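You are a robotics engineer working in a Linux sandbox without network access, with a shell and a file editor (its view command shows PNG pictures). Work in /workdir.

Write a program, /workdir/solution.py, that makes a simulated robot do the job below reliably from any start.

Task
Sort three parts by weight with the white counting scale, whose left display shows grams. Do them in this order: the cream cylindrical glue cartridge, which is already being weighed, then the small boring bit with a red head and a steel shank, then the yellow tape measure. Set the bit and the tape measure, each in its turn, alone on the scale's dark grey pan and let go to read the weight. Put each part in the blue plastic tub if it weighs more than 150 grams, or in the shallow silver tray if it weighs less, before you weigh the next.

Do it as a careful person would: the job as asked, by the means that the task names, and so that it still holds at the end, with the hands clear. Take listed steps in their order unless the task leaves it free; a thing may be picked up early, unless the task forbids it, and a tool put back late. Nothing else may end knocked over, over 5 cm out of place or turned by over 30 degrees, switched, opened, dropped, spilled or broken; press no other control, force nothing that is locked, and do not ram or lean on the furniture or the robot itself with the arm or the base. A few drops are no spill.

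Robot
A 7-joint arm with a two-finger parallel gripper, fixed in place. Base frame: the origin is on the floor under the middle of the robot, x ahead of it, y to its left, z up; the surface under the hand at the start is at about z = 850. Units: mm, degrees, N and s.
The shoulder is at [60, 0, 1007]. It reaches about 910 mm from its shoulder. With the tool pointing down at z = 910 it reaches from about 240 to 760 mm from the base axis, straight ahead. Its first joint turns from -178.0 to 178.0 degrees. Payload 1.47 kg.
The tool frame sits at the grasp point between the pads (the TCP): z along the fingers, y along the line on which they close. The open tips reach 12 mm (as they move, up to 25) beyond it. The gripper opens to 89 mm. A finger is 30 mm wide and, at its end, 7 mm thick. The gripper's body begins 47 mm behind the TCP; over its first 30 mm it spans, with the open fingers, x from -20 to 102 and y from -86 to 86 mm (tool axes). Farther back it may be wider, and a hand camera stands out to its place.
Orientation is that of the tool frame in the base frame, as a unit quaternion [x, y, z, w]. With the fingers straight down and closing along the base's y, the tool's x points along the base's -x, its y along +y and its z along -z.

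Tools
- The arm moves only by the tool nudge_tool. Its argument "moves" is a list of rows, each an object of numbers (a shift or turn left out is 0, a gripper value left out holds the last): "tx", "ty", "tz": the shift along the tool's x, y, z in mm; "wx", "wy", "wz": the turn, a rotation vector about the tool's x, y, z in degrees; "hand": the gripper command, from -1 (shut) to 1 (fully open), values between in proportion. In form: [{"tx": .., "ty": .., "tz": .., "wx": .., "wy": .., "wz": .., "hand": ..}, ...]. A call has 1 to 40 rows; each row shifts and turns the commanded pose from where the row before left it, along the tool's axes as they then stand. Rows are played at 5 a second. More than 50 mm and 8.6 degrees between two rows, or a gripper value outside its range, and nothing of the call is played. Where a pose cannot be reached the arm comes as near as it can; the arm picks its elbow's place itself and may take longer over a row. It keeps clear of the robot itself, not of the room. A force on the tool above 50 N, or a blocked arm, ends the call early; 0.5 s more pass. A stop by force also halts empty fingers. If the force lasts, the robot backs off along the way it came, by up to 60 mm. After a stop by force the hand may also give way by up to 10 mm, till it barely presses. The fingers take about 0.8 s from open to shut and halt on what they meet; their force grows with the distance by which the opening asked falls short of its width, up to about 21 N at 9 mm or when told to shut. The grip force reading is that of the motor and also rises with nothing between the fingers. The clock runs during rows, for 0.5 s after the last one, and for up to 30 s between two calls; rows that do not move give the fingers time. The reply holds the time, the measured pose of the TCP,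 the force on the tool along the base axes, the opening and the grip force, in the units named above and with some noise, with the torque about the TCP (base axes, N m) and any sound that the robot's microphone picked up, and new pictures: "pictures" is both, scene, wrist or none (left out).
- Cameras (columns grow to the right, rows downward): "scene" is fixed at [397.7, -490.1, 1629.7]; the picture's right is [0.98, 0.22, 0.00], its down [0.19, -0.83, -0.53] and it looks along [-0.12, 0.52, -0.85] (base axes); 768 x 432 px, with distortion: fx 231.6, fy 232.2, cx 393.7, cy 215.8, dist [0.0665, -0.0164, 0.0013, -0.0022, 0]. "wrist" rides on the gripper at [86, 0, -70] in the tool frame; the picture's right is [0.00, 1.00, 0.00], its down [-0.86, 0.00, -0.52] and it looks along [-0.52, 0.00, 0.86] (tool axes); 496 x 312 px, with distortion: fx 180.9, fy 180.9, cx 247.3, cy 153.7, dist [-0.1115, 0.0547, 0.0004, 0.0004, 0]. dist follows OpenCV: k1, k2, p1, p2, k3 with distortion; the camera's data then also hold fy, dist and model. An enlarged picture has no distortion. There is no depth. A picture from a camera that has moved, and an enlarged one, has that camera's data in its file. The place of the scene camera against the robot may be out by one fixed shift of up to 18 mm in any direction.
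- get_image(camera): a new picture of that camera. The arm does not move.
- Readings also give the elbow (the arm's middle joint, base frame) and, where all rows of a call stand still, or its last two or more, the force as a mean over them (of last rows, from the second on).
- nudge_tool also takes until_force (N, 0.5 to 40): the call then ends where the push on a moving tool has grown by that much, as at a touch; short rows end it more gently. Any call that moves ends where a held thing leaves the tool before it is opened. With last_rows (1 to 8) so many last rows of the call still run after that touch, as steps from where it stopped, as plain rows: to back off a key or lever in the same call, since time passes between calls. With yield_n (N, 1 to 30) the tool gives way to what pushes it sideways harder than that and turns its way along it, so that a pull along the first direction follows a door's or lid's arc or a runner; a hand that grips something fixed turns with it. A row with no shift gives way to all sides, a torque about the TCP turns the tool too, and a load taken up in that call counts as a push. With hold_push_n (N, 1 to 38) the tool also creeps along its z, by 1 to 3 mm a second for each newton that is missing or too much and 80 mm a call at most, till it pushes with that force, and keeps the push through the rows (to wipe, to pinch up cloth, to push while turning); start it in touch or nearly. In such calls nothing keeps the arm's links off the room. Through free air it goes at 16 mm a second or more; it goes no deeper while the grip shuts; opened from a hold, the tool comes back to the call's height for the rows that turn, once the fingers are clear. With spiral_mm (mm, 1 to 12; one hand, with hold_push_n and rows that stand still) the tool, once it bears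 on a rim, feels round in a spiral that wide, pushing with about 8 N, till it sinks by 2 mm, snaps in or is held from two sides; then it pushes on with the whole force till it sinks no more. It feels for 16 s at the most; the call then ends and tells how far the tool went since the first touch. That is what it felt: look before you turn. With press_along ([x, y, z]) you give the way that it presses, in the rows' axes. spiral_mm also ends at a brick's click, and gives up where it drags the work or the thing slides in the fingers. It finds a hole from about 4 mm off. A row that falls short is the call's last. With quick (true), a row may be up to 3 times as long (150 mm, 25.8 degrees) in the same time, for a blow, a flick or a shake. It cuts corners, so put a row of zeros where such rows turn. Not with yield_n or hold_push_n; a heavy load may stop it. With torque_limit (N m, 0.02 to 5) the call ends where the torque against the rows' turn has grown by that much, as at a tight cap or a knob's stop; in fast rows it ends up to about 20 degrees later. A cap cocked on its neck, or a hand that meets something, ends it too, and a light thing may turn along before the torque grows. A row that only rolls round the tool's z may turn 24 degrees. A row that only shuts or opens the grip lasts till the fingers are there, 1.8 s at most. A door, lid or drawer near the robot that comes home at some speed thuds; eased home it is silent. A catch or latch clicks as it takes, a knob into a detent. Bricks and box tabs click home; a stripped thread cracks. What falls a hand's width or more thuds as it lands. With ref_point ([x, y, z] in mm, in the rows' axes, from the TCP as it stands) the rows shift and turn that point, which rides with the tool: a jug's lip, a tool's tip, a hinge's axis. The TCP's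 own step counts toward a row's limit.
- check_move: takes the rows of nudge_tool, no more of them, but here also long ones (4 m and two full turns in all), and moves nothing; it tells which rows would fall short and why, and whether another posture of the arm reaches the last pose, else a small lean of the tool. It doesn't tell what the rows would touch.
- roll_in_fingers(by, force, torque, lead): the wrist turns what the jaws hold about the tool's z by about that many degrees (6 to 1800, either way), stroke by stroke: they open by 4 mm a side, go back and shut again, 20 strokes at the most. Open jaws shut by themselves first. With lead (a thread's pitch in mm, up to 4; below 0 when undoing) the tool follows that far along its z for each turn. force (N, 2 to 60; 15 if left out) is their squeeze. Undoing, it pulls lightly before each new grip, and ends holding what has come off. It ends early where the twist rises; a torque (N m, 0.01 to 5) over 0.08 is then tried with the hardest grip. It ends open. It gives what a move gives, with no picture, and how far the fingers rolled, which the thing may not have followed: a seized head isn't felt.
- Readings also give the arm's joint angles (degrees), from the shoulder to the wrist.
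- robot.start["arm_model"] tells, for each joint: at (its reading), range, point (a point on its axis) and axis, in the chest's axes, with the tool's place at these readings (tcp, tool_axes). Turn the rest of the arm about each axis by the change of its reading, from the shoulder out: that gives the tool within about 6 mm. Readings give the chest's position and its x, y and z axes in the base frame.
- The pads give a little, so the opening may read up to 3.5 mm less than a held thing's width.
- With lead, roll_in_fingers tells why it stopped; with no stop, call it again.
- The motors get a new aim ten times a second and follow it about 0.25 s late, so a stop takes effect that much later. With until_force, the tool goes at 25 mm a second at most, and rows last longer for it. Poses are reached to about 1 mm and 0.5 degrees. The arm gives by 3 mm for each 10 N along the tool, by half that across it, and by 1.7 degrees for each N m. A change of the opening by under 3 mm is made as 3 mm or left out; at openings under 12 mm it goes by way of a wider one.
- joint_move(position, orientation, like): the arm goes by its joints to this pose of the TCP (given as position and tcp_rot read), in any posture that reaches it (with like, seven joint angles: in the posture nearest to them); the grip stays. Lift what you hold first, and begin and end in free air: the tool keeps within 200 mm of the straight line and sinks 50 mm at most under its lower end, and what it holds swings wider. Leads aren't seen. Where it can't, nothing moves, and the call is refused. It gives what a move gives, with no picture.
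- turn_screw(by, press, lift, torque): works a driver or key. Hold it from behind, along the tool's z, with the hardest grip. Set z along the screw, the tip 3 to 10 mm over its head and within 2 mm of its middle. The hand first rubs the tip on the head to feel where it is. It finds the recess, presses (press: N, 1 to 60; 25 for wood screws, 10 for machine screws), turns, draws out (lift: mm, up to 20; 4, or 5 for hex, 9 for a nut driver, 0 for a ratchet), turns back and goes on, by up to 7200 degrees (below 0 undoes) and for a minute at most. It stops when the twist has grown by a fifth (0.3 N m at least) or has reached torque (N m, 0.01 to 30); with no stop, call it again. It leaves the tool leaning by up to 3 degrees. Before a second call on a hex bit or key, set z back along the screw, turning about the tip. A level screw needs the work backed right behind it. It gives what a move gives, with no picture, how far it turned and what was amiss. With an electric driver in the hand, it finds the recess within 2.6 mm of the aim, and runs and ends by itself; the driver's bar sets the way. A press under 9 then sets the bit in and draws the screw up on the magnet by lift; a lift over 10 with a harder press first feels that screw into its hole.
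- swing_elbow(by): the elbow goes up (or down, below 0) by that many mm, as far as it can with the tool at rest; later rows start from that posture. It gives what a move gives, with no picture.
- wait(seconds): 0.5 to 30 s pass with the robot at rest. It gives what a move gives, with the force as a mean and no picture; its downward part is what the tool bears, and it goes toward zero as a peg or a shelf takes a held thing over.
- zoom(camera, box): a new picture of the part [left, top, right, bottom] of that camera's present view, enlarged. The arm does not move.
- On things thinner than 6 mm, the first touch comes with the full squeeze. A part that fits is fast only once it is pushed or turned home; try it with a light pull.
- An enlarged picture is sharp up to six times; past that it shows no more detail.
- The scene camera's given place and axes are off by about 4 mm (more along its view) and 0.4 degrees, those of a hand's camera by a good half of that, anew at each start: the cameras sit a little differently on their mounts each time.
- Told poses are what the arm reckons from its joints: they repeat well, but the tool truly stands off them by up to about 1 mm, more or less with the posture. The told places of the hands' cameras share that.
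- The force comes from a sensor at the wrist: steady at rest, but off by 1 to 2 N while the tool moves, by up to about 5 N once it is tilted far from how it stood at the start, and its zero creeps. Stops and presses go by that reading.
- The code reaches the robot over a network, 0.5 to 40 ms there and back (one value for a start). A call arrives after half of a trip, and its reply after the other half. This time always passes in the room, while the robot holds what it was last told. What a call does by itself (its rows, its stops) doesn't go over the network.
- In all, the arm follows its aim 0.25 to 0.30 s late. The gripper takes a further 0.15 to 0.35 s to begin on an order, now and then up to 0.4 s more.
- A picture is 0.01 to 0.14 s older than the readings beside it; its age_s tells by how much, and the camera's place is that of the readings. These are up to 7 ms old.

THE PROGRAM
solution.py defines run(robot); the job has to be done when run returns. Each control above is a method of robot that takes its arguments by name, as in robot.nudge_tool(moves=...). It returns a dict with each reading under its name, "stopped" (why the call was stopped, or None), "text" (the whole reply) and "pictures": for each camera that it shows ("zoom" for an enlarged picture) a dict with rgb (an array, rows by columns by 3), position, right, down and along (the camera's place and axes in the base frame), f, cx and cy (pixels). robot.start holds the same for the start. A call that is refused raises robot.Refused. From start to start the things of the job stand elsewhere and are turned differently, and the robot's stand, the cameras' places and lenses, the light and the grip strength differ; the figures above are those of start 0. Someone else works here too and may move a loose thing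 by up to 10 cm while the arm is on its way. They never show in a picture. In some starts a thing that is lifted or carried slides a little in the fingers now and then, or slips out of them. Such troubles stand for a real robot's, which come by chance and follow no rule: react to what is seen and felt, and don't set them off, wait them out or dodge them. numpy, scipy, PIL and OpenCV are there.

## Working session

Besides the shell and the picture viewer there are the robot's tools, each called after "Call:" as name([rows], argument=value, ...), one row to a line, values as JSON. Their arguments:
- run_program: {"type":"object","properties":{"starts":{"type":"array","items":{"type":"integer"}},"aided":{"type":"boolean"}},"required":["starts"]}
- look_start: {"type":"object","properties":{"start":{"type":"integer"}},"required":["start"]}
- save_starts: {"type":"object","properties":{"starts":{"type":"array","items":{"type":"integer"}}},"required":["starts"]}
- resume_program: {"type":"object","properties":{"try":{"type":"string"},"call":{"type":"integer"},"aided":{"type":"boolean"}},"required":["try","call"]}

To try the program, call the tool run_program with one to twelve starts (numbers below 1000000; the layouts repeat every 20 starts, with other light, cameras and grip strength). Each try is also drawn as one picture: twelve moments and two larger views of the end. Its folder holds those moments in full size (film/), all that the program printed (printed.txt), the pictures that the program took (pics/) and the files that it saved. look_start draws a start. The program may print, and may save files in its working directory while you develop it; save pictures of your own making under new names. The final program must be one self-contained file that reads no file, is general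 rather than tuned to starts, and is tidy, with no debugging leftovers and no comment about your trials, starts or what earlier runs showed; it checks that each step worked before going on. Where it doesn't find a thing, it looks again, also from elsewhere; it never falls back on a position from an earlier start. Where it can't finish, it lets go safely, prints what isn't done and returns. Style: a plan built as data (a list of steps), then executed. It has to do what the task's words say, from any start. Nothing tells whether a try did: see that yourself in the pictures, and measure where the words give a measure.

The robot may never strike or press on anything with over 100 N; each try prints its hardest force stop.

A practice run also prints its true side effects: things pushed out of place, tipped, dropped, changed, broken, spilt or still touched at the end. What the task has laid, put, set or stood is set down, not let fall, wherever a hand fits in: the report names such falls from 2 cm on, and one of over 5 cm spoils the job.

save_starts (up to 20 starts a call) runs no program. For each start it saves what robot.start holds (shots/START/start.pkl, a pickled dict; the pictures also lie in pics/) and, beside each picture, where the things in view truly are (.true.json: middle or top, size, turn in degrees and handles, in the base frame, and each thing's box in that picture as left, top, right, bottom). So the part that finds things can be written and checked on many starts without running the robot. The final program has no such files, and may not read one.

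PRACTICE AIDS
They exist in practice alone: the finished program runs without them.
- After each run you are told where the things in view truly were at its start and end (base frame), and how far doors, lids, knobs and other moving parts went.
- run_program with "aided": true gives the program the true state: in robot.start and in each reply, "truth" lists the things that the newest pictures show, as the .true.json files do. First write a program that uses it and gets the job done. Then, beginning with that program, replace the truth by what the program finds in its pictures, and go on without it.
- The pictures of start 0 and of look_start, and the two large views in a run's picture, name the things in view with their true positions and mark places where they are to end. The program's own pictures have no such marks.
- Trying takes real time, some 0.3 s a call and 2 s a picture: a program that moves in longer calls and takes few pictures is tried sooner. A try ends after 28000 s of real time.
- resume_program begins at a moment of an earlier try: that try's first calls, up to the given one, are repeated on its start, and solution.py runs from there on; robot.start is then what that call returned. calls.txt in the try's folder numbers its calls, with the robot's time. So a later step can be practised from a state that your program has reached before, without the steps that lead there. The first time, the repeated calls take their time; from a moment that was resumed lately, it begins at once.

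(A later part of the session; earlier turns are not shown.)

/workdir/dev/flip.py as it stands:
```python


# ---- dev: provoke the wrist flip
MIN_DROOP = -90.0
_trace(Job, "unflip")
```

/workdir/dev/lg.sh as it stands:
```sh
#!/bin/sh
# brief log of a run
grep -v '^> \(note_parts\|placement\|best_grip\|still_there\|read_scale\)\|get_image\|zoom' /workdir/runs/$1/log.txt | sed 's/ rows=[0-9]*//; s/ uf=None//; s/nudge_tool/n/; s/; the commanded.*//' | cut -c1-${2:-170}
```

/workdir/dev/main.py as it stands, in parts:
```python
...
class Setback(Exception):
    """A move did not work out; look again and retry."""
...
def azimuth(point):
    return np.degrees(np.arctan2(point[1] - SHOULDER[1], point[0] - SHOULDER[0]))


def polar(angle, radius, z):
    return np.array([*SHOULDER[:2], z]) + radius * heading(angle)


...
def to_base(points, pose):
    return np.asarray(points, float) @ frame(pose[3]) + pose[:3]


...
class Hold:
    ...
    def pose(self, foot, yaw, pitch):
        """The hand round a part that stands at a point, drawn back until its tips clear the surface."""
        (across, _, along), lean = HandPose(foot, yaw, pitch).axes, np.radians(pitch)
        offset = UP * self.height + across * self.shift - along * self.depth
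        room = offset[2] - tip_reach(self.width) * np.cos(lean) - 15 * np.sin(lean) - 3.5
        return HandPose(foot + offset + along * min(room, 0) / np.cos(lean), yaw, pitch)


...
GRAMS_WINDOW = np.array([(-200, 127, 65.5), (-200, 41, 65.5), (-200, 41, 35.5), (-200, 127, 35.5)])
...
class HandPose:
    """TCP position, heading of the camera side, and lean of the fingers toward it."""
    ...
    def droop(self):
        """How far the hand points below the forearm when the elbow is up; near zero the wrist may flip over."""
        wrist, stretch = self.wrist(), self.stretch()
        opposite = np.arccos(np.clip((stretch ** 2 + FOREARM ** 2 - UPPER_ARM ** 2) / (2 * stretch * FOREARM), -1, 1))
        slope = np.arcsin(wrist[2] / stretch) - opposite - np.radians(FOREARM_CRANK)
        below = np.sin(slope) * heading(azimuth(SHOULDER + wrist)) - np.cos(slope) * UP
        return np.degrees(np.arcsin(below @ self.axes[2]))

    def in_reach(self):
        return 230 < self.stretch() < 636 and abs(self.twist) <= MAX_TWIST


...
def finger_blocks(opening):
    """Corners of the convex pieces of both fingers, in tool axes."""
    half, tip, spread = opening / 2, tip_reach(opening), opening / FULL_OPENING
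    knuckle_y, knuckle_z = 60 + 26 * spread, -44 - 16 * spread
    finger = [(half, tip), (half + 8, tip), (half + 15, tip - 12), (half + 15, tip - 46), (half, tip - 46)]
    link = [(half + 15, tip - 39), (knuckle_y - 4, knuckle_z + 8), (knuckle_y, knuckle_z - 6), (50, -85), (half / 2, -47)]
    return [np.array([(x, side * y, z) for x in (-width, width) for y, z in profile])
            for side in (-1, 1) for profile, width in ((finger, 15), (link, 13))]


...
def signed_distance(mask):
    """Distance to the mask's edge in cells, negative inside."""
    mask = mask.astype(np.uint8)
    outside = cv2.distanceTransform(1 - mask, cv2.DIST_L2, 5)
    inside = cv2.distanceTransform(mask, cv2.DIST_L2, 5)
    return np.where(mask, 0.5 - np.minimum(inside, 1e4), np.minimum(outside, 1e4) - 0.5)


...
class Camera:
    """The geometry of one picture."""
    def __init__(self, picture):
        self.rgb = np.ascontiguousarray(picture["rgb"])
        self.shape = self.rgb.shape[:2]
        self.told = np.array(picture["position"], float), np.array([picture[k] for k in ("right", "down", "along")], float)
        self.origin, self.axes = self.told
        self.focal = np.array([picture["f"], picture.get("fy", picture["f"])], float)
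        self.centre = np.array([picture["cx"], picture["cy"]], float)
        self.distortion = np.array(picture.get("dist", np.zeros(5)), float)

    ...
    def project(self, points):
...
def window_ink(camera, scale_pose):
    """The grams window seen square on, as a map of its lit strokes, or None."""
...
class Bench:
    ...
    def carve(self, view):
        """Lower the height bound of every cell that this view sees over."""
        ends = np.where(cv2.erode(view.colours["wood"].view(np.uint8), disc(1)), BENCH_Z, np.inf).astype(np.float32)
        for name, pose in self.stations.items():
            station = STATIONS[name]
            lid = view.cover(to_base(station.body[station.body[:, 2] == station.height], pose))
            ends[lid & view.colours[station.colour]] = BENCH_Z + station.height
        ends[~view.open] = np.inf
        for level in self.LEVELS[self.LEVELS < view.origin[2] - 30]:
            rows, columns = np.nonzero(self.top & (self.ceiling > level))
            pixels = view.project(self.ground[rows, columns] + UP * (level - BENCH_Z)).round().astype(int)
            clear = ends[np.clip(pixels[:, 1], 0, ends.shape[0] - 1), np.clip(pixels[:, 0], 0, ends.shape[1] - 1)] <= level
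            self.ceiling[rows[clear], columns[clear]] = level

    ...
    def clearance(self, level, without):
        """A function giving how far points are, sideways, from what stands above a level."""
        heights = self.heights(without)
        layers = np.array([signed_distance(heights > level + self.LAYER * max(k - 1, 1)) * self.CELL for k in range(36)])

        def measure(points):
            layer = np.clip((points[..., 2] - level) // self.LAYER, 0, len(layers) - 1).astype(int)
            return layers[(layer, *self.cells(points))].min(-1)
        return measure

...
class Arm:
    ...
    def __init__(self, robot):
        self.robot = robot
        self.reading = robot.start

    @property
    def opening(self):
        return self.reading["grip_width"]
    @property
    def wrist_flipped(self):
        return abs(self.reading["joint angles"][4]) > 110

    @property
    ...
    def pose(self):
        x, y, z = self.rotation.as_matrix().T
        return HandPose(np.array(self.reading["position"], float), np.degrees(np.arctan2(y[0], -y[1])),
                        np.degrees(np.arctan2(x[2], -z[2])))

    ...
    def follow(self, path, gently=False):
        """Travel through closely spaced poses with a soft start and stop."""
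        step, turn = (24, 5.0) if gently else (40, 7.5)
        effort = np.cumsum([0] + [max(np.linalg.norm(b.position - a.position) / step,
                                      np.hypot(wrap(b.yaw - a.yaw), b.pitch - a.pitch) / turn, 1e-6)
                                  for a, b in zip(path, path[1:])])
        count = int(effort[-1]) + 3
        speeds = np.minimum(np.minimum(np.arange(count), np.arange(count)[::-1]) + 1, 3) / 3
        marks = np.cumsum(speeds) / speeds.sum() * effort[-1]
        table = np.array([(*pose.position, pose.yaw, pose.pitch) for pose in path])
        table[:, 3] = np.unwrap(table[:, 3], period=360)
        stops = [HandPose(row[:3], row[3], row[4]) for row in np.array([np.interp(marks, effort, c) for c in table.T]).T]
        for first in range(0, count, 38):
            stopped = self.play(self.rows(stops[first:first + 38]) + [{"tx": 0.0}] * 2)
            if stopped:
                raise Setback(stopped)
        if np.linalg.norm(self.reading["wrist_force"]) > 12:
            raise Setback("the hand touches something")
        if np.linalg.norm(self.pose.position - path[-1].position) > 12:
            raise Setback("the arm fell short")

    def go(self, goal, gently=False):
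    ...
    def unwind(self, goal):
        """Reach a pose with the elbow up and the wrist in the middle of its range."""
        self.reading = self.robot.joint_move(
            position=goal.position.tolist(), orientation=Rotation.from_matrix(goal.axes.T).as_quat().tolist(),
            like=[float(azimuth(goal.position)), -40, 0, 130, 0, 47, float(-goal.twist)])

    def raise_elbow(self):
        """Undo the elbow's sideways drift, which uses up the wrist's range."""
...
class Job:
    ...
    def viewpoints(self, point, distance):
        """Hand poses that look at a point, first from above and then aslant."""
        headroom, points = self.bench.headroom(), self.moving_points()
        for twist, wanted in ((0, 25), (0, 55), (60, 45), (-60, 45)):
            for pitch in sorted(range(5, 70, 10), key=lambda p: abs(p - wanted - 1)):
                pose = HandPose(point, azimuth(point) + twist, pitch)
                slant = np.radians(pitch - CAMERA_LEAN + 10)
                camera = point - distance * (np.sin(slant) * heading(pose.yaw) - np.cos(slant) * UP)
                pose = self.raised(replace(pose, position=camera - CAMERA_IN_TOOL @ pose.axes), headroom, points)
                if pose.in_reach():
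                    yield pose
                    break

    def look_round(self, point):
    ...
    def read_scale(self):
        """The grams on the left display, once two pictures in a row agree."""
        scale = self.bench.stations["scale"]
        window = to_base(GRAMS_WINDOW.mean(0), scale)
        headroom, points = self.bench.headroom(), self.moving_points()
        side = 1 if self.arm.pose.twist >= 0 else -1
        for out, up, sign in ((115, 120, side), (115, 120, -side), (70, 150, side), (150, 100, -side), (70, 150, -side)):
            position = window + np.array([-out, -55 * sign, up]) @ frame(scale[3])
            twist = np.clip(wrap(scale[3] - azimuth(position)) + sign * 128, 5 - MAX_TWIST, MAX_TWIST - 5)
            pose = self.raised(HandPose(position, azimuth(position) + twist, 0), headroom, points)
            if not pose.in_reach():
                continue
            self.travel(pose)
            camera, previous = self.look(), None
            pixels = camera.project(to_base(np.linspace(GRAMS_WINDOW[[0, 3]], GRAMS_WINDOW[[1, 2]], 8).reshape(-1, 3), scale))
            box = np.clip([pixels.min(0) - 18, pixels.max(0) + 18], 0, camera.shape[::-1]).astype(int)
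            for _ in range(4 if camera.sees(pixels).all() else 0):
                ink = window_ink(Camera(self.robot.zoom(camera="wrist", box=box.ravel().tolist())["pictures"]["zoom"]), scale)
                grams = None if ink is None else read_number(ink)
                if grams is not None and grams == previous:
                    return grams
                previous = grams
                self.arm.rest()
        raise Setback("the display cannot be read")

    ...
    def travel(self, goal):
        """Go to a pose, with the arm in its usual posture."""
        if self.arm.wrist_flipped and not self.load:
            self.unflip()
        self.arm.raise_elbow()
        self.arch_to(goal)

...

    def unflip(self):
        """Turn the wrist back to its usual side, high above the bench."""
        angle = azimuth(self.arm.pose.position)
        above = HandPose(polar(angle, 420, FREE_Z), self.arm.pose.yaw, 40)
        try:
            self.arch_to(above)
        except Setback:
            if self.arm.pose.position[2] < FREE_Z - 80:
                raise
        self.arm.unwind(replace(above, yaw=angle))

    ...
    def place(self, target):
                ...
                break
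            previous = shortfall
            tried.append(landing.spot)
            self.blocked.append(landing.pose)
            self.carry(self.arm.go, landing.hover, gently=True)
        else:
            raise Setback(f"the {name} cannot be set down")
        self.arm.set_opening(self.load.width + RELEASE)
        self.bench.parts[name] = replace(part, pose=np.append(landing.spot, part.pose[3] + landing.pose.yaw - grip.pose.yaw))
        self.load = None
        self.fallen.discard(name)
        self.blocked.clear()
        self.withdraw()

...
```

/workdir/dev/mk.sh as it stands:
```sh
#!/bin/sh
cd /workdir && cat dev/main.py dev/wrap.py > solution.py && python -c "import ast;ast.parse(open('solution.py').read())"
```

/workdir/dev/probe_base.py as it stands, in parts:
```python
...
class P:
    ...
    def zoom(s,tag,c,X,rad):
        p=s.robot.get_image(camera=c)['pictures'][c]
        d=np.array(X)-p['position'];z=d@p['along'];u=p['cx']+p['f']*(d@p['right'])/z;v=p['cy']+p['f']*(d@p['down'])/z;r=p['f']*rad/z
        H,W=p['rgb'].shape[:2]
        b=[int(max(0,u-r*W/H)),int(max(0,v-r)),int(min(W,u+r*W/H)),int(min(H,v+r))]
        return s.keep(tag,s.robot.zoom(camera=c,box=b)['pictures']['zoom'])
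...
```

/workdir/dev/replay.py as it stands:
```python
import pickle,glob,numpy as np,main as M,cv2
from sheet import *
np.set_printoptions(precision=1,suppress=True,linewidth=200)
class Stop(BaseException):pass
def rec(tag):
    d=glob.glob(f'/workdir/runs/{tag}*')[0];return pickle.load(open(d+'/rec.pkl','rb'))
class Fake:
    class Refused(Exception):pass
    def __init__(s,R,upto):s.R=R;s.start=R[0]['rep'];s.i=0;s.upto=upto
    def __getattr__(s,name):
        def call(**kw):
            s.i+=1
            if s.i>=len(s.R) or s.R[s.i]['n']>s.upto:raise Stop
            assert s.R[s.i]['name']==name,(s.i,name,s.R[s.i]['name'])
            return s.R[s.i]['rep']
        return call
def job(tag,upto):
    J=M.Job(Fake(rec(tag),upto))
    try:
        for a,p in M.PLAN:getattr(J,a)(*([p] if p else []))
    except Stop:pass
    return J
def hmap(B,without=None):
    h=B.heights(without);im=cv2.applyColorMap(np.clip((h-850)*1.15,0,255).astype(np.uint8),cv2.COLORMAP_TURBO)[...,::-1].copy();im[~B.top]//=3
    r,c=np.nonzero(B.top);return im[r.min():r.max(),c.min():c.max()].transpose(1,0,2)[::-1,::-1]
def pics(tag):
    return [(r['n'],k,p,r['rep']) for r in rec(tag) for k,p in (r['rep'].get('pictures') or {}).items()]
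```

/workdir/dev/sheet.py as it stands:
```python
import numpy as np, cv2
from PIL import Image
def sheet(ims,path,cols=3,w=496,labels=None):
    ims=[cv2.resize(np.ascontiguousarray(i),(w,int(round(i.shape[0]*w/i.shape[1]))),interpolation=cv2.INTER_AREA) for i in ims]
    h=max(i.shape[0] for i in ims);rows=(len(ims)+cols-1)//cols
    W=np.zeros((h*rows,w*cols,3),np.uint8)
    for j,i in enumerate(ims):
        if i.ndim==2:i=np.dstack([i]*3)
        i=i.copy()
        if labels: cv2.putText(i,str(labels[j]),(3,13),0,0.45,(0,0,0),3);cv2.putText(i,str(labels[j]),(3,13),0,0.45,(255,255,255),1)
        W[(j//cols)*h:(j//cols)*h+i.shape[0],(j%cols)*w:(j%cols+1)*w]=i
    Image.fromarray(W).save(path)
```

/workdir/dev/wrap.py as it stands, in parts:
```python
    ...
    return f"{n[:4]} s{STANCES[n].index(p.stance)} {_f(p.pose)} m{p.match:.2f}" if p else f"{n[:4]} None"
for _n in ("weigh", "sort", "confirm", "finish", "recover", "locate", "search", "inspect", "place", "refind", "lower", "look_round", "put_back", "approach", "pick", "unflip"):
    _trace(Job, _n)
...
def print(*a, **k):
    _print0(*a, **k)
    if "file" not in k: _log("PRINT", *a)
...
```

```bash
cd /workdir/dev; cp main.py main_v4.py; python3 - <<'E'
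s=open('main.py').read()
def rep(a,b,n=1):
    global s
    assert s.count(a)==n,(a,s.count(a))
    s=s.replace(a,b)
rep('''    def wrist_flipped(self):
        return abs(self.reading["joint angles"][4]) > 110
''','''    def wound_up(self):
        """Whether the upper arm or the forearm has rolled far over, or a move has fallen short."""
        angles = self.reading["joint angles"]
        return self.fell_short or max(abs(angles[2]), abs(angles[4])) > 110
''')
rep('''        self.reading = robot.start

''','''        self.reading = robot.start
        self.fell_short = False

''')
rep('''            raise Setback("the arm fell short")
''','''            self.fell_short = True
            raise Setback("the arm fell short")
''')
rep('''            like=[float(azimuth(goal.position)), -40, 0, 130, 0, 47, float(-goal.twist)])
''','''            like=[float(azimuth(goal.position)), -40, 0, 130, 0, 47, float(-goal.twist)])
        self.fell_short = False
''')
rep('''        if self.arm.wrist_flipped and not self.load:
            self.unflip()
''','''        if self.arm.wound_up and not self.load:
            self.straighten()
''')
rep('''    def unflip(self):
        """Turn the wrist back to its usual side, high above the bench."""''','''    def straighten(self):
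        """Bring the arm back to its usual posture, high above the bench."""''')
rep('''                if pose.in_reach():
                    yield pose
                    break
''','''                if pose.in_reach() and pose.droop() > 0:
                    yield pose
                    break
''')
open('main.py','w').write(s)
E
sed -i 's/"unflip")/"straighten")/' wrap.py; sed -i '/_trace/d' flip.py; sh mk.sh
python3 - <<'E'
import sys; sys.path.insert(0,'/workdir/dev')
from replay import *
# do viewpoints exist everywhere in reach?
J=job('019_start99',12)
print(J.bench.stations)
for z in (867,966):
  for r in range(200,1001,100):
    out=[]
    for az in (-70,-35,0,35):
        p=M.polar(az,r,z)
        out.append([(int(v.pitch),int(v.twist)) for v in J.viewpoints(p,210)])
    print(z,r,out[0],out[2])
E
```

```text
{'scale': array([698.6,  99.9, 850. ,   0. ]), 'tub': array([ 684.6, -180.8,  850. ,    0.9]), 'tray': array([ 703.2, -428.6,  850. ,   26.7])}
867 200 [(5, 0), (5, 0), (55, 93), (55, -93)] [(5, 0), (5, 0), (55, 93), (55, -93)]
867 300 [(15, 0), (15, 0), (45, 78), (45, -78)] [(15, 0), (15, 0), (45, 78), (45, -78)]
867 400 [(15, 0), (15, 0), (45, 73), (45, -73)] [(15, 0), (15, 0), (45, 73), (45, -73)]
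867 500 [(25, 0), (35, 0), (45, 70), (45, -70)] [(25, 0), (35, 0), (45, 70), (45, -70)]
867 600 [(25, 0), (35, 0), (45, 68), (45, -68)] [(25, 0), (35, 0), (45, 68), (45, -68)]
867 700 [(25, 0), (35, 0), (45, 67), (45, -67)] [(25, 0), (45, 0), (45, 67), (45, -67)]
867 800 [(25, 0), (45, 0), (55, 67), (55, -67)] [(25, 0), (45, 0), (55, 67), (55, -67)]
867 900 [(35, 0), (45, 0)] [(35, 0), (45, 0)]
867 1000 [] [(65, 0), (65, 0)]
966 200 [(25, 0), (35, 0), (45, 88), (45, -88)] [(25, 0), (35, 0), (45, 88), (45, -88)]
966 300 [(25, 0), (25, 0), (45, 78), (45, -78)] [(25, 0), (25, 0), (45, 78), (45, -78)]
966 400 [(25, 0), (35, 0), (45, 73), (45, -73)] [(25, 0), (35, 0), (45, 73), (45, -73)]
966 500 [(25, 0), (45, 0), (45, 70), (45, -70)] [(25, 0), (45, 0), (45, 70), (45, -70)]
966 600 [(25, 0), (45, 0), (45, 68), (45, -68)] [(25, 0), (45, 0), (45, 68), (45, -68)]
966 700 [(25, 0), (45, 0), (45, 67), (45, -67)] [(25, 0), (45, 0), (45, 67), (45, -67)]
966 800 [(25, 0), (45, 0), (65, 67), (65, -67)] [(25, 0), (45, 0), (65, 67), (65, -67)]
966 900 [(45, 0), (55, 0)] [(45, 0), (55, 0)]
966 1000 [(65, 0), (65, 0)] [(65, 0), (65, 0)]
```

```bash
cd /workdir/dev; cat flip.py >> ../solution.py; cat drop.py
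```

```text
# ---- dev: forced drops over edges, to exercise the recovery
import random as _rd
_JOB=[]; _DROPS=[]
_init0=Job.__init__
def _init(self, robot):
    _init0(self, robot); _JOB.append(self); _rd.seed(int(robot.start["pictures"]["wrist"]["rgb"].sum()))
Job.__init__=_init
_play0=Arm.play
def _play(self, rows, **options):
    job=_JOB[0]
    if job.load and not options and len(rows)>11 and job.load.name not in _DROPS and _rd.random()<0.7:
        h=job.bench.heights(); pos=self.pose.position; rot=self.rotation; edge=[]
        for k,r in enumerate(rows):
            pos=pos+rot.apply([r.get(a,0) for a in ("tx","ty","tz")]); rot=rot*Rotation.from_rotvec([r.get(a,0) for a in ("wx","wy","wz")],degrees=True)
            z=h[job.bench.cells(pos+prism(circle(min(job.load.part.stance.radius,30)*0.8),0,0))]
            if np.ptp(z)>20 and 3<k<len(rows)-3: edge.append((k,pos))
        if edge:
            k,pos=_rd.choice(edge); _DROPS.append(job.load.name)
            _log("DROP",job.load.name,_f(pos))
            _play0(self, rows[:k+1]); self.set_opening(self.opening+10); self.set_opening(0)
            return "forced drop"
    return _play0(self, rows, **options)
Arm.play=_play
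```

Call:
run_program(starts=[45], aided=true)

```text
start 45: the program ran to its end; ended at 310 s after 163 calls; force stops 0; side effects: none; picture: runs/020_start45/film.png
truly, at the start (base frame, mm): glue cartridge middle [543.0, 112.0, 966.0], turned -134.0 degrees; picking tub middle [620.0, -130.0, 885.0], turned 180.0 degrees; hinge boring bit middle [429.0, 454.0, 881.0], turned -177.0 degrees; scale pan top [640.0, 150.0, 936.0], turned -90.0 degrees; drip tray middle [526.0, -430.0, 870.0], turned 50.0 degrees; tape measure middle [337.0, -1.0, 867.0], turned -58.0 degrees; piece weight dial middle [388.0, 50.0, 895.0], turned to -0.0 degrees (shut -60.0, open 60.0); tare button middle [440.0, 240.0, 944.0], slid to -0.0 (shut 0.0, open 4.0); scale pan middle [640.0, 150.0, 930.0], slid to 0.2 (shut -2.0, open 8.0); counting scale middle [600.0, 150.0, 894.0], turned -90.0 degrees
truly, at the end (base frame, mm): glue cartridge middle [570.0, -128.0, 884.0], turned -175.0 degrees; picking tub middle [620.0, -130.0, 885.0], turned -180.0 degrees; hinge boring bit middle [528.0, -430.0, 885.0], turned 90.0 degrees; scale pan top [640.0, 150.0, 936.0], turned -90.0 degrees; drip tray middle [526.0, -430.0, 870.0], turned 50.0 degrees; tape measure middle [667.0, -129.0, 871.0], turned -148.0 degrees; piece weight dial middle [388.0, 50.0, 895.0], turned to -0.0 degrees (shut -60.0, open 60.0)
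truly, parts that move: piece weight dial turns from -60 (shut) to 60 (open) degrees: -0 at the start, -0 to -0 on the way, -0 at the end; tare button slides from 0 (shut) to 4 (open) mm: -0 at the start, -0 to -0 on the way, -0 at the end; scale pan slides from -2 (shut) to 8 (open) mm: 0.2 at the start, -0 to 0.4 on the way, -0 at the end; print button slides from 0 (shut) to 4 (open) mm: -0 at the start, -0 to -0 on the way, -0 at the end; repair wax stick drawer slides from 0 (shut) to 440 (open) mm: 0 at the start, 0 to 0 on the way, 0 at the end; printer lid turns from 0 (shut) to 95 (open) degrees: -0 at the start, -0 to -0 on the way, -0 at the end; third bottom right small parts cabinet drawer slides from 0 (shut) to 125 (open) mm: 0 at the start, 0 to 0 on the way, 0 at the end
glue cartridge: 197 g, for the tub
boring bit: 90 g, for the tray
tape measure: 200 g, for the tub
```

```bash
cd /workdir/dev; sh lg.sh 020_start45 150 | grep -B4 -A5 "straighten"; awk 'length>120{print FILENAME": "FNR": "length}' main.py; python3 - <<'E'
import ast,re
s=open('/workdir/dev/main.py').read();t=ast.parse(s)
names=set()
for n in ast.walk(t):
    if isinstance(n,(ast.FunctionDef,ast.ClassDef)):names.add(n.name)
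    if isinstance(n,ast.Name) and isinstance(n.ctx,ast.Store):names.add(n.id)
    if isinstance(n,ast.Attribute) and isinstance(n.ctx,ast.Store):names.add(n.attr)
    if isinstance(n,ast.alias):names.add(n.asname or n.name)
print([n for n in names if len(re.findall(r'\b'+n+r'\b',s))<2])
E
```

```text
   #104 n t=205.8 p=[584.4 149.6 962.4] w=87.1 F=[-0.2  0.   0.1] j=[37, 4, -15, 121, 144, -8, -139]  
   #105 n t=208.0 p=[ 585.4  148.5 1014. ] w=87.1 F=[-0.7  0.3 -0.5] j=[-4, 2, 23, 112, 169, -17, -168]  
   #106 n t=208.8 p=[ 585.3  148.6 1013.8] w=87.1 F=[-0.5  0.4 -0.6] j=[-4, 2, 23, 112, 169, -17, -168]  
> locate tape measure
> straighten 
   #107 n t=212.9 p=[ 464.2  113.2 1189.6] w=87.1 F=[-0.6  0.  -0.4] j=[-76, 32, 131, 99, 131, -71, -139]  
   #108 joint_move t=217.2 p=[ 464.1  114.4 1190.2] w=87.1 F=[-0.4  0.3 -0.8] j=[15, -39, 0, 131, 1, 47, -1]  
   #109 n t=219.4 p=[ 536.6  133.6 1062.2] w=87.1 F=[-0.2  0.4 -0.5] j=[15, -15, 1, 126, 1, 44, 0]  
< seen v1 tape s0 [594.7 154.7 936.  239.2] m0.98
   #111 n t=224.5 p=[ 281.5  179.9 1021.6] w=87.1 F=[-0.4  0.5 -0.2] j=[42, -39, -2, 141, -1, 77, -88]  
main.py: 324: 122
main.py: 393: 123
main.py: 524: 129
main.py: 525: 129
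main.py: 526: 129
main.py: 527: 129
main.py: 528: 129
main.py: 529: 129
main.py: 530: 129
main.py: 531: 129
main.py: 532: 129
main.py: 533: 129
main.py: 534: 129
main.py: 535: 129
main.py: 536: 129
main.py: 537: 129
main.py: 538: 129
main.py: 539: 129
main.py: 540: 129
main.py: 541: 129
main.py: 542: 129
main.py: 543: 129
main.py: 807: 123
main.py: 835: 121
main.py: 902: 121
main.py: 1190: 121
main.py: 1198: 126
main.py: 1201: 126
main.py: 1421: 125
['run']
```

```bash
cd /workdir/dev; python3 - <<'E'
s=open('main.py').read()
def rep(a,b,n=1):
    global s
    assert s.count(a)==n,(a,s.count(a))
    s=s.replace(a,b)
rep('''    link = [(half + 15, tip - 39), (knuckle_y - 4, knuckle_z + 8), (knuckle_y, knuckle_z - 6), (50, -85), (half / 2, -47)]
''','''    link = [(half + 15, tip - 39), (knuckle_y - 4, knuckle_z + 8), (knuckle_y, knuckle_z - 6),
            (50, -85), (half / 2, -47)]
''')
rep('''        self.told = np.array(picture["position"], float), np.array([picture[k] for k in ("right", "down", "along")], float)
        self.origin, self.axes = self.told
''','''        self.origin = np.array(picture["position"], float)
        self.axes = np.array([picture[key] for key in ("right", "down", "along")], float)
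        self.told = self.origin, self.axes
''')
rep('''            clear = ends[np.clip(pixels[:, 1], 0, ends.shape[0] - 1), np.clip(pixels[:, 0], 0, ends.shape[1] - 1)] <= level
''','''            clear = ends[tuple(np.clip(pixels[:, ::-1], 0, np.subtract(ends.shape, 1)).T)] <= level
''')
rep('''        layers = np.array([signed_distance(heights > level + self.LAYER * max(k - 1, 1)) * self.CELL for k in range(36)])
''','''        layers = self.CELL * np.array([signed_distance(heights > level + self.LAYER * max(k - 1, 1))
                                       for k in range(36)])
''')
rep('''        stops = [HandPose(row[:3], row[3], row[4]) for row in np.array([np.interp(marks, effort, c) for c in table.T]).T]
''','''        table = np.array([np.interp(marks, effort, column) for column in table.T]).T
        stops = [HandPose(row[:3], row[3], row[4]) for row in table]
''')
rep('''        for out, up, sign in ((115, 120, side), (115, 120, -side), (70, 150, side), (150, 100, -side), (70, 150, -side)):
''','''        grid = to_base(np.linspace(GRAMS_WINDOW[[0, 3]], GRAMS_WINDOW[[1, 2]], 8).reshape(-1, 3), scale)
        stands = (115, 120, side), (115, 120, -side), (70, 150, side), (150, 100, -side), (70, 150, -side)
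        for out, up, sign in stands:
''')
rep('''            pixels = camera.project(to_base(np.linspace(GRAMS_WINDOW[[0, 3]], GRAMS_WINDOW[[1, 2]], 8).reshape(-1, 3), scale))
''','''            pixels = camera.project(grid)
''')
rep('''                ink = window_ink(Camera(self.robot.zoom(camera="wrist", box=box.ravel().tolist())["pictures"]["zoom"]), scale)
''','''                picture = self.robot.zoom(camera="wrist", box=box.ravel().tolist())["pictures"]["zoom"]
                ink = window_ink(Camera(picture), scale)
''')
rep('''        self.bench.parts[name] = replace(part, pose=np.append(landing.spot, part.pose[3] + landing.pose.yaw - grip.pose.yaw))
''','''        yaw = part.pose[3] + landing.pose.yaw - grip.pose.yaw
        self.bench.parts[name] = replace(part, pose=np.append(landing.spot, yaw))
''')
open('main.py','w').write(s)
E
awk 'length>120 && !/[.+#]{12}/{print FNR": "length}' main.py; python3 -m pyflakes main.py 2>&1 | head; python3 - <<'E'
import sys; sys.path.insert(0,'/workdir/dev')
from replay import *
J=job('019_start98',10000); print(J.grams, J.robot.i, len(J.robot.R))
E
grep -n -i "start\b\|trial\|debug\|layout\|open(" main.py | head -20; cp main.py ../solution.py; md5sum ../solution.py
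```

```text
python3.13: No module named pyflakes
glue cartridge: 197 g, for the tub
boring bit: 90 g, for the tray
tape measure: 200 g, for the tub
{'glue cartridge': 197, 'boring bit': 90, 'tape measure': 200} 146 152
858:        self.reading = robot.start
895:        """Travel through closely spaced poses with a soft start and stop."""
922:        start = self.pose.position
923:        count = int(np.clip(np.linalg.norm(goal.position - start) / step + 1, 1, 40))
924:        path = [replace(goal, position=p) for p in np.linspace(start, goal.position, count + 1)[1:]]
972:        pictures = self.robot.start["pictures"]
1236:        start, headroom, points = self.arm.pose, self.bench.headroom(), self.moving_points()
1237:        turn = wrap(azimuth(goal.position) - azimuth(start.position)) + goal.twist - start.twist
1239:        line = [HandPose(start.position + s * (goal.position - start.position), start.yaw + s * turn,
1240:                         start.pitch + s * (goal.pitch - start.pitch)) for s in shares]
1242:        least_droop = min(start.droop(), goal.droop(), MIN_DROOP) - 3
1247:        path = [start]
e0d54339489a994eb35e857ab623d238  ../solution.py
```

Call:
run_program(starts=[200,221,242,263,284,305,326,347,368,389])

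```text
start 200: the program ran to its end; ended at 299 s after 165 calls; force stops 0; side effects: none; picture: runs/021_start200/film.png
truly, at the start (base frame, mm): glue cartridge middle [548.0, 31.0, 966.0], turned -31.0 degrees; picking tub middle [620.0, -230.0, 885.0], turned -180.0 degrees; hinge boring bit middle [592.0, 295.0, 881.0], turned -16.0 degrees; scale pan top [640.0, 50.0, 936.0], turned -90.0 degrees; drip tray middle [512.0, -503.0, 870.0], turned -46.0 degrees; tape measure middle [348.0, -255.0, 867.0], turned 153.0 degrees; tare button middle [440.0, 140.0, 944.0], slid to -0.0 (shut 0.0, open 4.0); piece weight dial middle [388.0, -50.0, 895.0], turned to -0.0 degrees (shut -60.0, open 60.0); scale pan middle [640.0, 50.0, 930.0], slid to 0.2 (shut -2.0, open 8.0); counting scale middle [600.0, 50.0, 894.0], turned -90.0 degrees
truly, at the end (base frame, mm): glue cartridge middle [570.0, -230.0, 884.0], turned -56.0 degrees; picking tub middle [620.0, -230.0, 885.0], turned -180.0 degrees; hinge boring bit middle [511.0, -503.0, 885.0], turned -155.0 degrees; scale pan top [640.0, 50.0, 936.0], turned -90.0 degrees; drip tray middle [512.0, -503.0, 870.0], turned -46.0 degrees; tape measure middle [662.0, -230.0, 871.0], turned 143.0 degrees; piece weight dial middle [388.0, -50.0, 895.0], turned to -0.0 degrees (shut -60.0, open 60.0); scale pan middle [640.0, 50.0, 930.0], slid to -0.0 (shut -2.0, open 8.0); tare button middle [440.0, 140.0, 944.0], slid to -0.0 (shut 0.0, open 4.0); counting scale middle [600.0, 50.0, 894.0], turned -90.0 degrees
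truly, parts that move: tare button slides from 0 (shut) to 4 (open) mm: -0 at the start, -0 to -0 on the way, -0 at the end; piece weight dial turns from -60 (shut) to 60 (open) degrees: -0 at the start, -0 to -0 on the way, -0 at the end; scale pan slides from -2 (shut) to 8 (open) mm: 0.2 at the start, -0 to 0.2 on the way, -0 at the end; print button slides from 0 (shut) to 4 (open) mm: -0 at the start, -0 to -0 on the way, -0 at the end; printer lid turns from 0 (shut) to 95 (open) degrees: -0 at the start, -0 to -0 on the way, -0 at the end; third bottom right small parts cabinet drawer slides from 0 (shut) to 125 (open) mm: 0 at the start, 0 to 0 on the way, 0 at the end; third bottom third small parts cabinet drawer slides from 0 (shut) to 125 (open) mm: 0 at the start, 0 to 0 on the way, 0 at the end
glue cartridge: 197 g, for the tub
boring bit: 90 g, for the tray
tape measure: 200 g, for the tub

start 221: the program ran to its end; ended at 283 s after 155 calls; force stops 0; side effects: none; picture: runs/021_start221/film.png
truly, at the start (base frame, mm): glue cartridge middle [599.0, 107.0, 966.0], turned 4.0 degrees; picking tub middle [640.0, -190.0, 885.0], turned 87.0 degrees; hinge boring bit middle [400.0, 518.0, 881.0], turned -43.0 degrees; scale pan top [690.0, 100.0, 936.0], turned -90.0 degrees; drip tray middle [545.0, -500.0, 870.0], turned -63.0 degrees; tape measure middle [368.0, -339.0, 867.0], turned -87.0 degrees; piece weight dial middle [438.0, 0.0, 895.0], turned to -0.0 degrees (shut -60.0, open 60.0)
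truly, at the end (base frame, mm): glue cartridge middle [643.0, -138.0, 884.0], turned -70.0 degrees; picking tub middle [640.0, -190.0, 885.0], turned 87.0 degrees; hinge boring bit middle [532.0, -474.0, 885.0], turned -149.0 degrees; scale pan top [690.0, 100.0, 936.0], turned -90.0 degrees; drip tray middle [545.0, -500.0, 870.0], turned -63.0 degrees; tape measure middle [638.0, -239.0, 871.0], turned -63.0 degrees; piece weight dial middle [438.0, 0.0, 895.0], turned to -0.0 degrees (shut -60.0, open 60.0)
truly, parts that move: piece weight dial turns from -60 (shut) to 60 (open) degrees: -0 at the start, -0 to -0 on the way, -0 at the end; tare button slides from 0 (shut) to 4 (open) mm: -0 at the start, -0 to -0 on the way, -0 at the end; scale pan slides from -2 (shut) to 8 (open) mm: 0.2 at the start, -0 to 0.2 on the way, -0 at the end; print button slides from 0 (shut) to 4 (open) mm: -0 at the start, -0 to -0 on the way, -0 at the end; printer lid turns from 0 (shut) to 95 (open) degrees: -0 at the start, -0 to -0 on the way, -0 at the end
glue cartridge: 197 g, for the tub
boring bit: 90 g, for the tray
tape measure: 200 g, for the tub

start 242: the program ran to its end; ended at 281 s after 154 calls; force stops 0; side effects: none; picture: runs/021_start242/film.png
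truly, at the start (base frame, mm): glue cartridge middle [622.0, 12.0, 966.0], turned 63.0 degrees; picking tub middle [628.0, -222.0, 885.0], turned -164.0 degrees; hinge boring bit middle [407.0, 106.0, 881.0], turned 121.0 degrees; scale pan top [690.0, 100.0, 936.0], turned -90.0 degrees; drip tray middle [622.0, -503.0, 870.0], turned 54.0 degrees; tape measure middle [397.0, -243.0, 867.0], turned -148.0 degrees
truly, at the end (base frame, mm): glue cartridge middle [673.0, -209.0, 884.0], turned 52.0 degrees; picking tub middle [628.0, -222.0, 885.0], turned -164.0 degrees; hinge boring bit middle [622.0, -506.0, 885.0], turned 70.0 degrees; scale pan top [690.0, 100.0, 936.0], turned -90.0 degrees; drip tray middle [622.0, -503.0, 870.0], turned 54.0 degrees; tape measure middle [587.0, -234.0, 871.0], turned 158.0 degrees; piece weight dial middle [438.0, 0.0, 895.0], turned to -0.0 degrees (shut -60.0, open 60.0)
truly, parts that move: piece weight dial turns from -60 (shut) to 60 (open) degrees: -0 at the start, -0 to -0 on the way, -0 at the end; tare button slides from 0 (shut) to 4 (open) mm: -0 at the start, -0 to -0 on the way, -0 at the end; scale pan slides from -2 (shut) to 8 (open) mm: 0.2 at the start, -0 to 0.2 on the way, -0 at the end; print button slides from 0 (shut) to 4 (open) mm: -0 at the start, -0 to -0 on the way, -0 at the end; third bottom right small parts cabinet drawer slides from 0 (shut) to 125 (open) mm: 0 at the start, 0 to 0 on the way, 0 at the end; third bottom third small parts cabinet drawer slides from 0 (shut) to 125 (open) mm: 0 at the start, 0 to 0 on the way, 0 at the end; third bottom second small parts cabinet drawer slides from 0 (shut) to 125 (open) mm: 0 at the start, 0 to 0 on the way, 0 at the end; printer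 lid turns from 0 (shut) to 95 (open) degrees: -0 at the start, -0 to -0 on the way, -0 at the end
glue cartridge: 198 g, for the tub
boring bit: 90 g, for the tray
tape measure: 200 g, for the tub

start 263: the program ran to its end; ended at 271 s after 149 calls; force stops 0; side effects: none; picture: runs/021_start263/film.png
truly, at the start (base frame, mm): glue cartridge middle [692.0, 232.0, 966.0], turned -167.0 degrees; picking tub middle [720.0, -130.0, 885.0], turned 180.0 degrees; hinge boring bit middle [469.0, 433.0, 881.0], turned -89.0 degrees; scale pan top [740.0, 150.0, 936.0], turned -90.0 degrees; drip tray middle [607.0, -365.0, 870.0], turned -152.0 degrees; tape measure middle [435.0, -50.0, 867.0], turned 85.0 degrees; piece weight dial middle [488.0, 50.0, 895.0], turned to -0.0 degrees (shut -60.0, open 60.0)
truly, at the end (base frame, mm): glue cartridge middle [668.0, -130.0, 884.0], turned 161.0 degrees; picking tub middle [720.0, -130.0, 885.0], turned 180.0 degrees; hinge boring bit middle [609.0, -367.0, 885.0], turned -169.0 degrees; scale pan top [740.0, 150.0, 936.0], turned -90.0 degrees; drip tray middle [607.0, -365.0, 870.0], turned -152.0 degrees; tape measure middle [760.0, -130.0, 871.0], turned 46.0 degrees; piece weight dial middle [488.0, 50.0, 895.0], turned to -0.0 degrees (shut -60.0, open 60.0); tare button middle [540.0, 240.0, 944.0], slid to -0.0 (shut 0.0, open 4.0); scale pan middle [740.0, 150.0, 930.0], slid to -0.0 (shut -2.0, open 8.0); counting scale middle [700.0, 150.0, 894.0], turned -90.0 degrees
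truly, parts that move: piece weight dial turns from -60 (shut) to 60 (open) degrees: -0 at the start, -0 to -0 on the way, -0 at the end; tare button slides from 0 (shut) to 4 (open) mm: -0 at the start, -0 to -0 on the way, -0 at the end; scale pan slides from -2 (shut) to 8 (open) mm: 0.2 at the start, -0 to 0.2 on the way, -0 at the end; print button slides from 0 (shut) to 4 (open) mm: -0 at the start, -0 to -0 on the way, -0 at the end; printer lid turns from 0 (shut) to 95 (open) degrees: -0 at the start, -0 to -0 on the way, -0 at the end; repair wax stick drawer slides from 0 (shut) to 440 (open) mm: 0 at the start, 0 to 0 on the way, 0 at the end; third bottom right small parts cabinet drawer slides from 0 (shut) to 125 (open) mm: 0 at the start, 0 to 0 on the way, 0 at the end
glue cartridge: 197 g, for the tub
boring bit: 90 g, for the tray
tape measure: 200 g, for the tub

start 284: the program ran to its end; ended at 272 s after 150 calls; force stops 0; side effects: none; picture: runs/021_start284/film.png
truly, at the start (base frame, mm): glue cartridge middle [660.0, 63.0, 966.0], turned -50.0 degrees; picking tub middle [670.0, -230.0, 885.0], turned -180.0 degrees; hinge boring bit middle [459.0, 223.0, 881.0], turned 100.0 degrees; scale pan top [690.0, 50.0, 936.0], turned -90.0 degrees; drip tray middle [437.0, -649.0, 870.0], turned -129.0 degrees; tape measure middle [382.0, -308.0, 867.0], turned 118.0 degrees
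truly, at the end (base frame, mm): glue cartridge middle [620.0, -229.0, 884.0], turned -76.0 degrees; picking tub middle [670.0, -230.0, 885.0], turned -180.0 degrees; hinge boring bit middle [437.0, -648.0, 885.0], turned -50.0 degrees; scale pan top [690.0, 50.0, 936.0], turned -90.0 degrees; drip tray middle [437.0, -649.0, 870.0], turned -129.0 degrees; tape measure middle [721.0, -227.0, 871.0], turned 143.0 degrees; piece weight dial middle [438.0, -50.0, 895.0], turned to -0.0 degrees (shut -60.0, open 60.0); tare button middle [490.0, 140.0, 944.0], slid to -0.0 (shut 0.0, open 4.0)
truly, parts that move: piece weight dial turns from -60 (shut) to 60 (open) degrees: -0 at the start, -0 to -0 on the way, -0 at the end; tare button slides from 0 (shut) to 4 (open) mm: -0 at the start, -0 to -0 on the way, -0 at the end; scale pan slides from -2 (shut) to 8 (open) mm: 0.2 at the start, -0 to 0.2 on the way, -0 at the end; print button slides from 0 (shut) to 4 (open) mm: -0 at the start, -0 to -0 on the way, -0 at the end; printer lid turns from 0 (shut) to 95 (open) degrees: -0 at the start, -0 to -0 on the way, -0 at the end; repair wax stick drawer slides from 0 (shut) to 440 (open) mm: 0 at the start, 0 to 0 on the way, 0 at the end; third bottom third small parts cabinet drawer slides from 0 (shut) to 125 (open) mm: 0 at the start, 0 to 0 on the way, 0 at the end; third bottom right small parts cabinet drawer slides from 0 (shut) to 125 (open) mm: 0 at the start, 0 to 0 on the way, 0 at the end
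glue cartridge: 197 g, for the tub
boring bit: 90 g, for the tray
tape measure: 200 g, for the tub

start 305: the program ran to its end; ended at 306 s after 161 calls; force stops 0; side effects: none; picture: runs/021_start305/film.png
truly, at the start (base frame, mm): glue cartridge middle [543.0, 112.0, 966.0], turned -134.0 degrees; picking tub middle [620.0, -130.0, 885.0], turned -180.0 degrees; hinge boring bit middle [429.0, 454.0, 881.0], turned -177.0 degrees; scale pan top [640.0, 150.0, 936.0], turned -90.0 degrees; drip tray middle [526.0, -430.0, 870.0], turned 50.0 degrees; tape measure middle [337.0, -1.0, 867.0], turned -58.0 degrees; piece weight dial middle [388.0, 50.0, 895.0], turned to -0.0 degrees (shut -60.0, open 60.0); tare button middle [440.0, 240.0, 944.0], slid to -0.0 (shut 0.0, open 4.0); scale pan middle [640.0, 150.0, 930.0], slid to 0.2 (shut -2.0, open 8.0); counting scale middle [600.0, 150.0, 894.0], turned -90.0 degrees
truly, at the end (base frame, mm): glue cartridge middle [573.0, -129.0, 884.0], turned -175.0 degrees; picking tub middle [620.0, -130.0, 885.0], turned -180.0 degrees; hinge boring bit middle [528.0, -427.0, 885.0], turned 90.0 degrees; scale pan top [640.0, 150.0, 936.0], turned -90.0 degrees; drip tray middle [526.0, -430.0, 870.0], turned 50.0 degrees; tape measure middle [671.0, -129.0, 871.0], turned 60.0 degrees; piece weight dial middle [388.0, 50.0, 895.0], turned to -0.0 degrees (shut -60.0, open 60.0)
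truly, parts that move: piece weight dial turns from -60 (shut) to 60 (open) degrees: -0 at the start, -0 to -0 on the way, -0 at the end; tare button slides from 0 (shut) to 4 (open) mm: -0 at the start, -0 to -0 on the way, -0 at the end; scale pan slides from -2 (shut) to 8 (open) mm: 0.2 at the start, -0 to 0.2 on the way, -0 at the end; print button slides from 0 (shut) to 4 (open) mm: -0 at the start, -0 to -0 on the way, -0 at the end; printer lid turns from 0 (shut) to 95 (open) degrees: -0 at the start, -0 to -0 on the way, -0 at the end; third bottom right small parts cabinet drawer slides from 0 (shut) to 125 (open) mm: 0 at the start, 0 to 0 on the way, 0 at the end; third bottom third small parts cabinet drawer slides from 0 (shut) to 125 (open) mm: 0 at the start, 0 to 0 on the way, 0 at the end
glue cartridge: 197 g, for the tub
boring bit: 90 g, for the tray
tape measure: 200 g, for the tub

start 326: the program ran to its end; ended at 294 s after 157 calls; force stops 0; side effects: none; picture: runs/021_start326/film.png
truly, at the start (base frame, mm): glue cartridge middle [741.0, 191.0, 966.0], turned -136.0 degrees; picking tub middle [674.0, -165.0, 885.0], turned 12.0 degrees; hinge boring bit middle [492.0, 523.0, 881.0], turned -44.0 degrees; scale pan top [740.0, 150.0, 936.0], turned -90.0 degrees; drip tray middle [570.0, -503.0, 870.0], turned 171.0 degrees; tape measure middle [464.0, -320.0, 867.0], turned 27.0 degrees; piece weight dial middle [488.0, 50.0, 895.0], turned to -0.0 degrees (shut -60.0, open 60.0); tare button middle [540.0, 240.0, 944.0], slid to -0.0 (shut 0.0, open 4.0)
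truly, at the end (base frame, mm): glue cartridge middle [625.0, -174.0, 884.0], turned -178.0 degrees; picking tub middle [674.0, -165.0, 885.0], turned 12.0 degrees; hinge boring bit middle [573.0, -500.0, 885.0], turned -141.0 degrees; scale pan top [740.0, 150.0, 936.0], turned -90.0 degrees; drip tray middle [570.0, -503.0, 870.0], turned 171.0 degrees; tape measure middle [724.0, -153.0, 871.0], turned 57.0 degrees; piece weight dial middle [488.0, 50.0, 895.0], turned to -0.0 degrees (shut -60.0, open 60.0)
truly, parts that move: piece weight dial turns from -60 (shut) to 60 (open) degrees: -0 at the start, -0 to -0 on the way, -0 at the end; tare button slides from 0 (shut) to 4 (open) mm: -0 at the start, -0 to -0 on the way, -0 at the end; scale pan slides from -2 (shut) to 8 (open) mm: 0.2 at the start, -0 to 0.2 on the way, -0 at the end; print button slides from 0 (shut) to 4 (open) mm: -0 at the start, -0 to -0 on the way, -0 at the end; printer lid turns from 0 (shut) to 95 (open) degrees: -0 at the start, -0 to -0 on the way, -0 at the end
glue cartridge: 197 g, for the tub
boring bit: 90 g, for the tray
tape measure: 200 g, for the tub

start 347: the program ran to its end; ended at 309 s after 163 calls; force stops 0; side effects: none; picture: runs/021_start347/film.png
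truly, at the start (base frame, mm): glue cartridge middle [719.0, 187.0, 966.0], turned 71.0 degrees; picking tub middle [670.0, -180.0, 885.0], turned -180.0 degrees; hinge boring bit middle [414.0, 109.0, 881.0], turned -2.0 degrees; scale pan top [690.0, 100.0, 936.0], turned -90.0 degrees; drip tray middle [595.0, -451.0, 870.0], turned 85.0 degrees; tape measure middle [491.0, -113.0, 867.0], turned 0.0 degrees; tare button middle [490.0, 190.0, 944.0], slid to -0.0 (shut 0.0, open 4.0); print button middle [604.0, 415.0, 931.0], slid to -0.0 (shut 0.0, open 4.0); piece weight dial middle [438.0, 0.0, 895.0], turned to -0.0 degrees (shut -60.0, open 60.0); scale pan middle [690.0, 100.0, 930.0], slid to 0.2 (shut -2.0, open 8.0); counting scale middle [650.0, 100.0, 894.0], turned -90.0 degrees; printer lid middle [719.0, 470.0, 966.0], turned to -0.0 degrees (shut 0.0, open 95.0); label printer middle [680.0, 470.0, 901.0], turned -90.0 degrees
truly, at the end (base frame, mm): glue cartridge middle [720.0, -181.0, 884.0], turned 54.0 degrees; picking tub middle [670.0, -180.0, 885.0], turned -180.0 degrees; hinge boring bit middle [597.0, -452.0, 885.0], turned -47.0 degrees; scale pan top [690.0, 100.0, 936.0], turned -90.0 degrees; drip tray middle [595.0, -451.0, 870.0], turned 85.0 degrees; tape measure middle [620.0, -181.0, 871.0], turned -32.0 degrees; piece weight dial middle [438.0, 0.0, 895.0], turned to -0.0 degrees (shut -60.0, open 60.0); tare button middle [490.0, 190.0, 944.0], slid to -0.0 (shut 0.0, open 4.0); scale pan middle [690.0, 100.0, 930.0], slid to -0.0 (shut -2.0, open 8.0); counting scale middle [650.0, 100.0, 894.0], turned -90.0 degrees
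truly, parts that move: tare button slides from 0 (shut) to 4 (open) mm: -0 at the start, -0 to -0 on the way, -0 at the end; print button slides from 0 (shut) to 4 (open) mm: -0 at the start, -0 to -0 on the way, -0 at the end; piece weight dial turns from -60 (shut) to 60 (open) degrees: -0 at the start, -0 to -0 on the way, -0 at the end; scale pan slides from -2 (shut) to 8 (open) mm: 0.2 at the start, -0 to 0.2 on the way, -0 at the end; printer lid turns from 0 (shut) to 95 (open) degrees: -0 at the start, -0 to -0 on the way, -0 at the end
glue cartridge: 197 g, for the tub
boring bit: 90 g, for the tray
tape measure: 200 g, for the tub

start 368: the program ran to its end; ended at 279 s after 154 calls; force stops 0; side effects: none; picture: runs/021_start368/film.png
truly, at the start (base frame, mm): glue cartridge middle [786.0, 86.0, 966.0], turned 30.0 degrees; picking tub middle [670.0, -180.0, 885.0], turned -180.0 degrees; hinge boring bit middle [390.0, 424.0, 881.0], turned -119.0 degrees; scale pan top [690.0, 100.0, 936.0], turned -90.0 degrees; drip tray middle [598.0, -411.0, 870.0], turned -69.0 degrees; tape measure middle [471.0, -121.0, 867.0], turned -33.0 degrees; piece weight dial middle [438.0, 0.0, 895.0], turned to -0.0 degrees (shut -60.0, open 60.0); tare button middle [490.0, 190.0, 944.0], slid to -0.0 (shut 0.0, open 4.0); scale pan middle [690.0, 100.0, 930.0], slid to 0.2 (shut -2.0, open 8.0); counting scale middle [650.0, 100.0, 894.0], turned -90.0 degrees
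truly, at the end (base frame, mm): glue cartridge middle [722.0, -179.0, 884.0], turned 22.0 degrees; picking tub middle [670.0, -180.0, 885.0], turned -180.0 degrees; hinge boring bit middle [589.0, -384.0, 885.0], turned 150.0 degrees; scale pan top [690.0, 100.0, 936.0], turned -90.0 degrees; drip tray middle [598.0, -411.0, 870.0], turned -69.0 degrees; tape measure middle [632.0, -180.0, 871.0], turned -47.0 degrees; piece weight dial middle [438.0, 0.0, 895.0], turned to -0.0 degrees (shut -60.0, open 60.0); tare button middle [490.0, 190.0, 944.0], slid to -0.0 (shut 0.0, open 4.0); scale pan middle [690.0, 100.0, 930.0], slid to -0.0 (shut -2.0, open 8.0); counting scale middle [650.0, 100.0, 894.0], turned -90.0 degrees
truly, parts that move: piece weight dial turns from -60 (shut) to 60 (open) degrees: -0 at the start, -0 to -0 on the way, -0 at the end; tare button slides from 0 (shut) to 4 (open) mm: -0 at the start, -0 to -0 on the way, -0 at the end; scale pan slides from -2 (shut) to 8 (open) mm: 0.2 at the start, -0 to 0.2 on the way, -0 at the end; print button slides from 0 (shut) to 4 (open) mm: -0 at the start, -0 to -0 on the way, -0 at the end; third bottom third small parts cabinet drawer slides from 0 (shut) to 125 (open) mm: 0 at the start, 0 to 0 on the way, 0 at the end; third bottom right small parts cabinet drawer slides from 0 (shut) to 125 (open) mm: 0 at the start, 0 to 0 on the way, 0 at the end; third bottom second small parts cabinet drawer slides from 0 (shut) to 125 (open) mm: 0 at the start, 0 to 0 on the way, 0 at the end; third third right small parts cabinet drawer slides from 0 (shut) to 125 (open) mm: 0 at the start, 0 to 0 on the way, 0 at the end
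glue cartridge: 197 g, for the tub
boring bit: 90 g, for the tray
tape measure: 200 g, for the tub

start 389: the program ran to its end; ended at 260 s after 147 calls; force stops 0; side effects: none; picture: runs/021_start389/film.png
truly, at the start (base frame, mm): glue cartridge middle [736.0, 19.0, 966.0], turned -152.0 degrees; picking tub middle [720.0, -180.0, 885.0], turned -180.0 degrees; hinge boring bit middle [410.0, 123.0, 881.0], turned -20.0 degrees; scale pan top [740.0, 100.0, 936.0], turned -90.0 degrees; drip tray middle [733.0, -473.0, 870.0], turned -5.0 degrees; tape measure middle [411.0, -53.0, 867.0], turned 14.0 degrees; tare button middle [540.0, 190.0, 944.0], slid to -0.0 (shut 0.0, open 4.0); piece weight dial middle [488.0, 0.0, 895.0], turned to -0.0 degrees (shut -60.0, open 60.0)
truly, at the end (base frame, mm): glue cartridge middle [672.0, -177.0, 884.0], turned -168.0 degrees; picking tub middle [720.0, -180.0, 885.0], turned -180.0 degrees; hinge boring bit middle [705.0, -468.0, 885.0], turned -74.0 degrees; scale pan top [740.0, 100.0, 936.0], turned -90.0 degrees; drip tray middle [733.0, -473.0, 870.0], turned -5.0 degrees; tape measure middle [752.0, -178.0, 871.0], turned -16.0 degrees; piece weight dial middle [488.0, 0.0, 895.0], turned to -0.0 degrees (shut -60.0, open 60.0)
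truly, parts that move: tare button slides from 0 (shut) to 4 (open) mm: -0 at the start, -0 to -0 on the way, -0 at the end; piece weight dial turns from -60 (shut) to 60 (open) degrees: -0 at the start, -0 to -0 on the way, -0 at the end; scale pan slides from -2 (shut) to 8 (open) mm: 0.2 at the start, -0 to 0.2 on the way, -0 at the end; print button slides from 0 (shut) to 4 (open) mm: -0 at the start, -0 to -0 on the way, -0 at the end; third bottom right small parts cabinet drawer slides from 0 (shut) to 125 (open) mm: 0 at the start, 0 to 0 on the way, 0 at the end; third bottom third small parts cabinet drawer slides from 0 (shut) to 125 (open) mm: 0 at the start, 0 to 0 on the way, 0 at the end; repair wax stick drawer slides from 0 (shut) to 440 (open) mm: 0 at the start, 0 to 0 on the way, 0 at the end; printer lid turns from 0 (shut) to 95 (open) degrees: -0 at the start, -0 to -0 on the way, -0 at the end
glue cartridge: 197 g, for the tub
boring bit: 90 g, for the tray
tape measure: 200 g, for the tub
```

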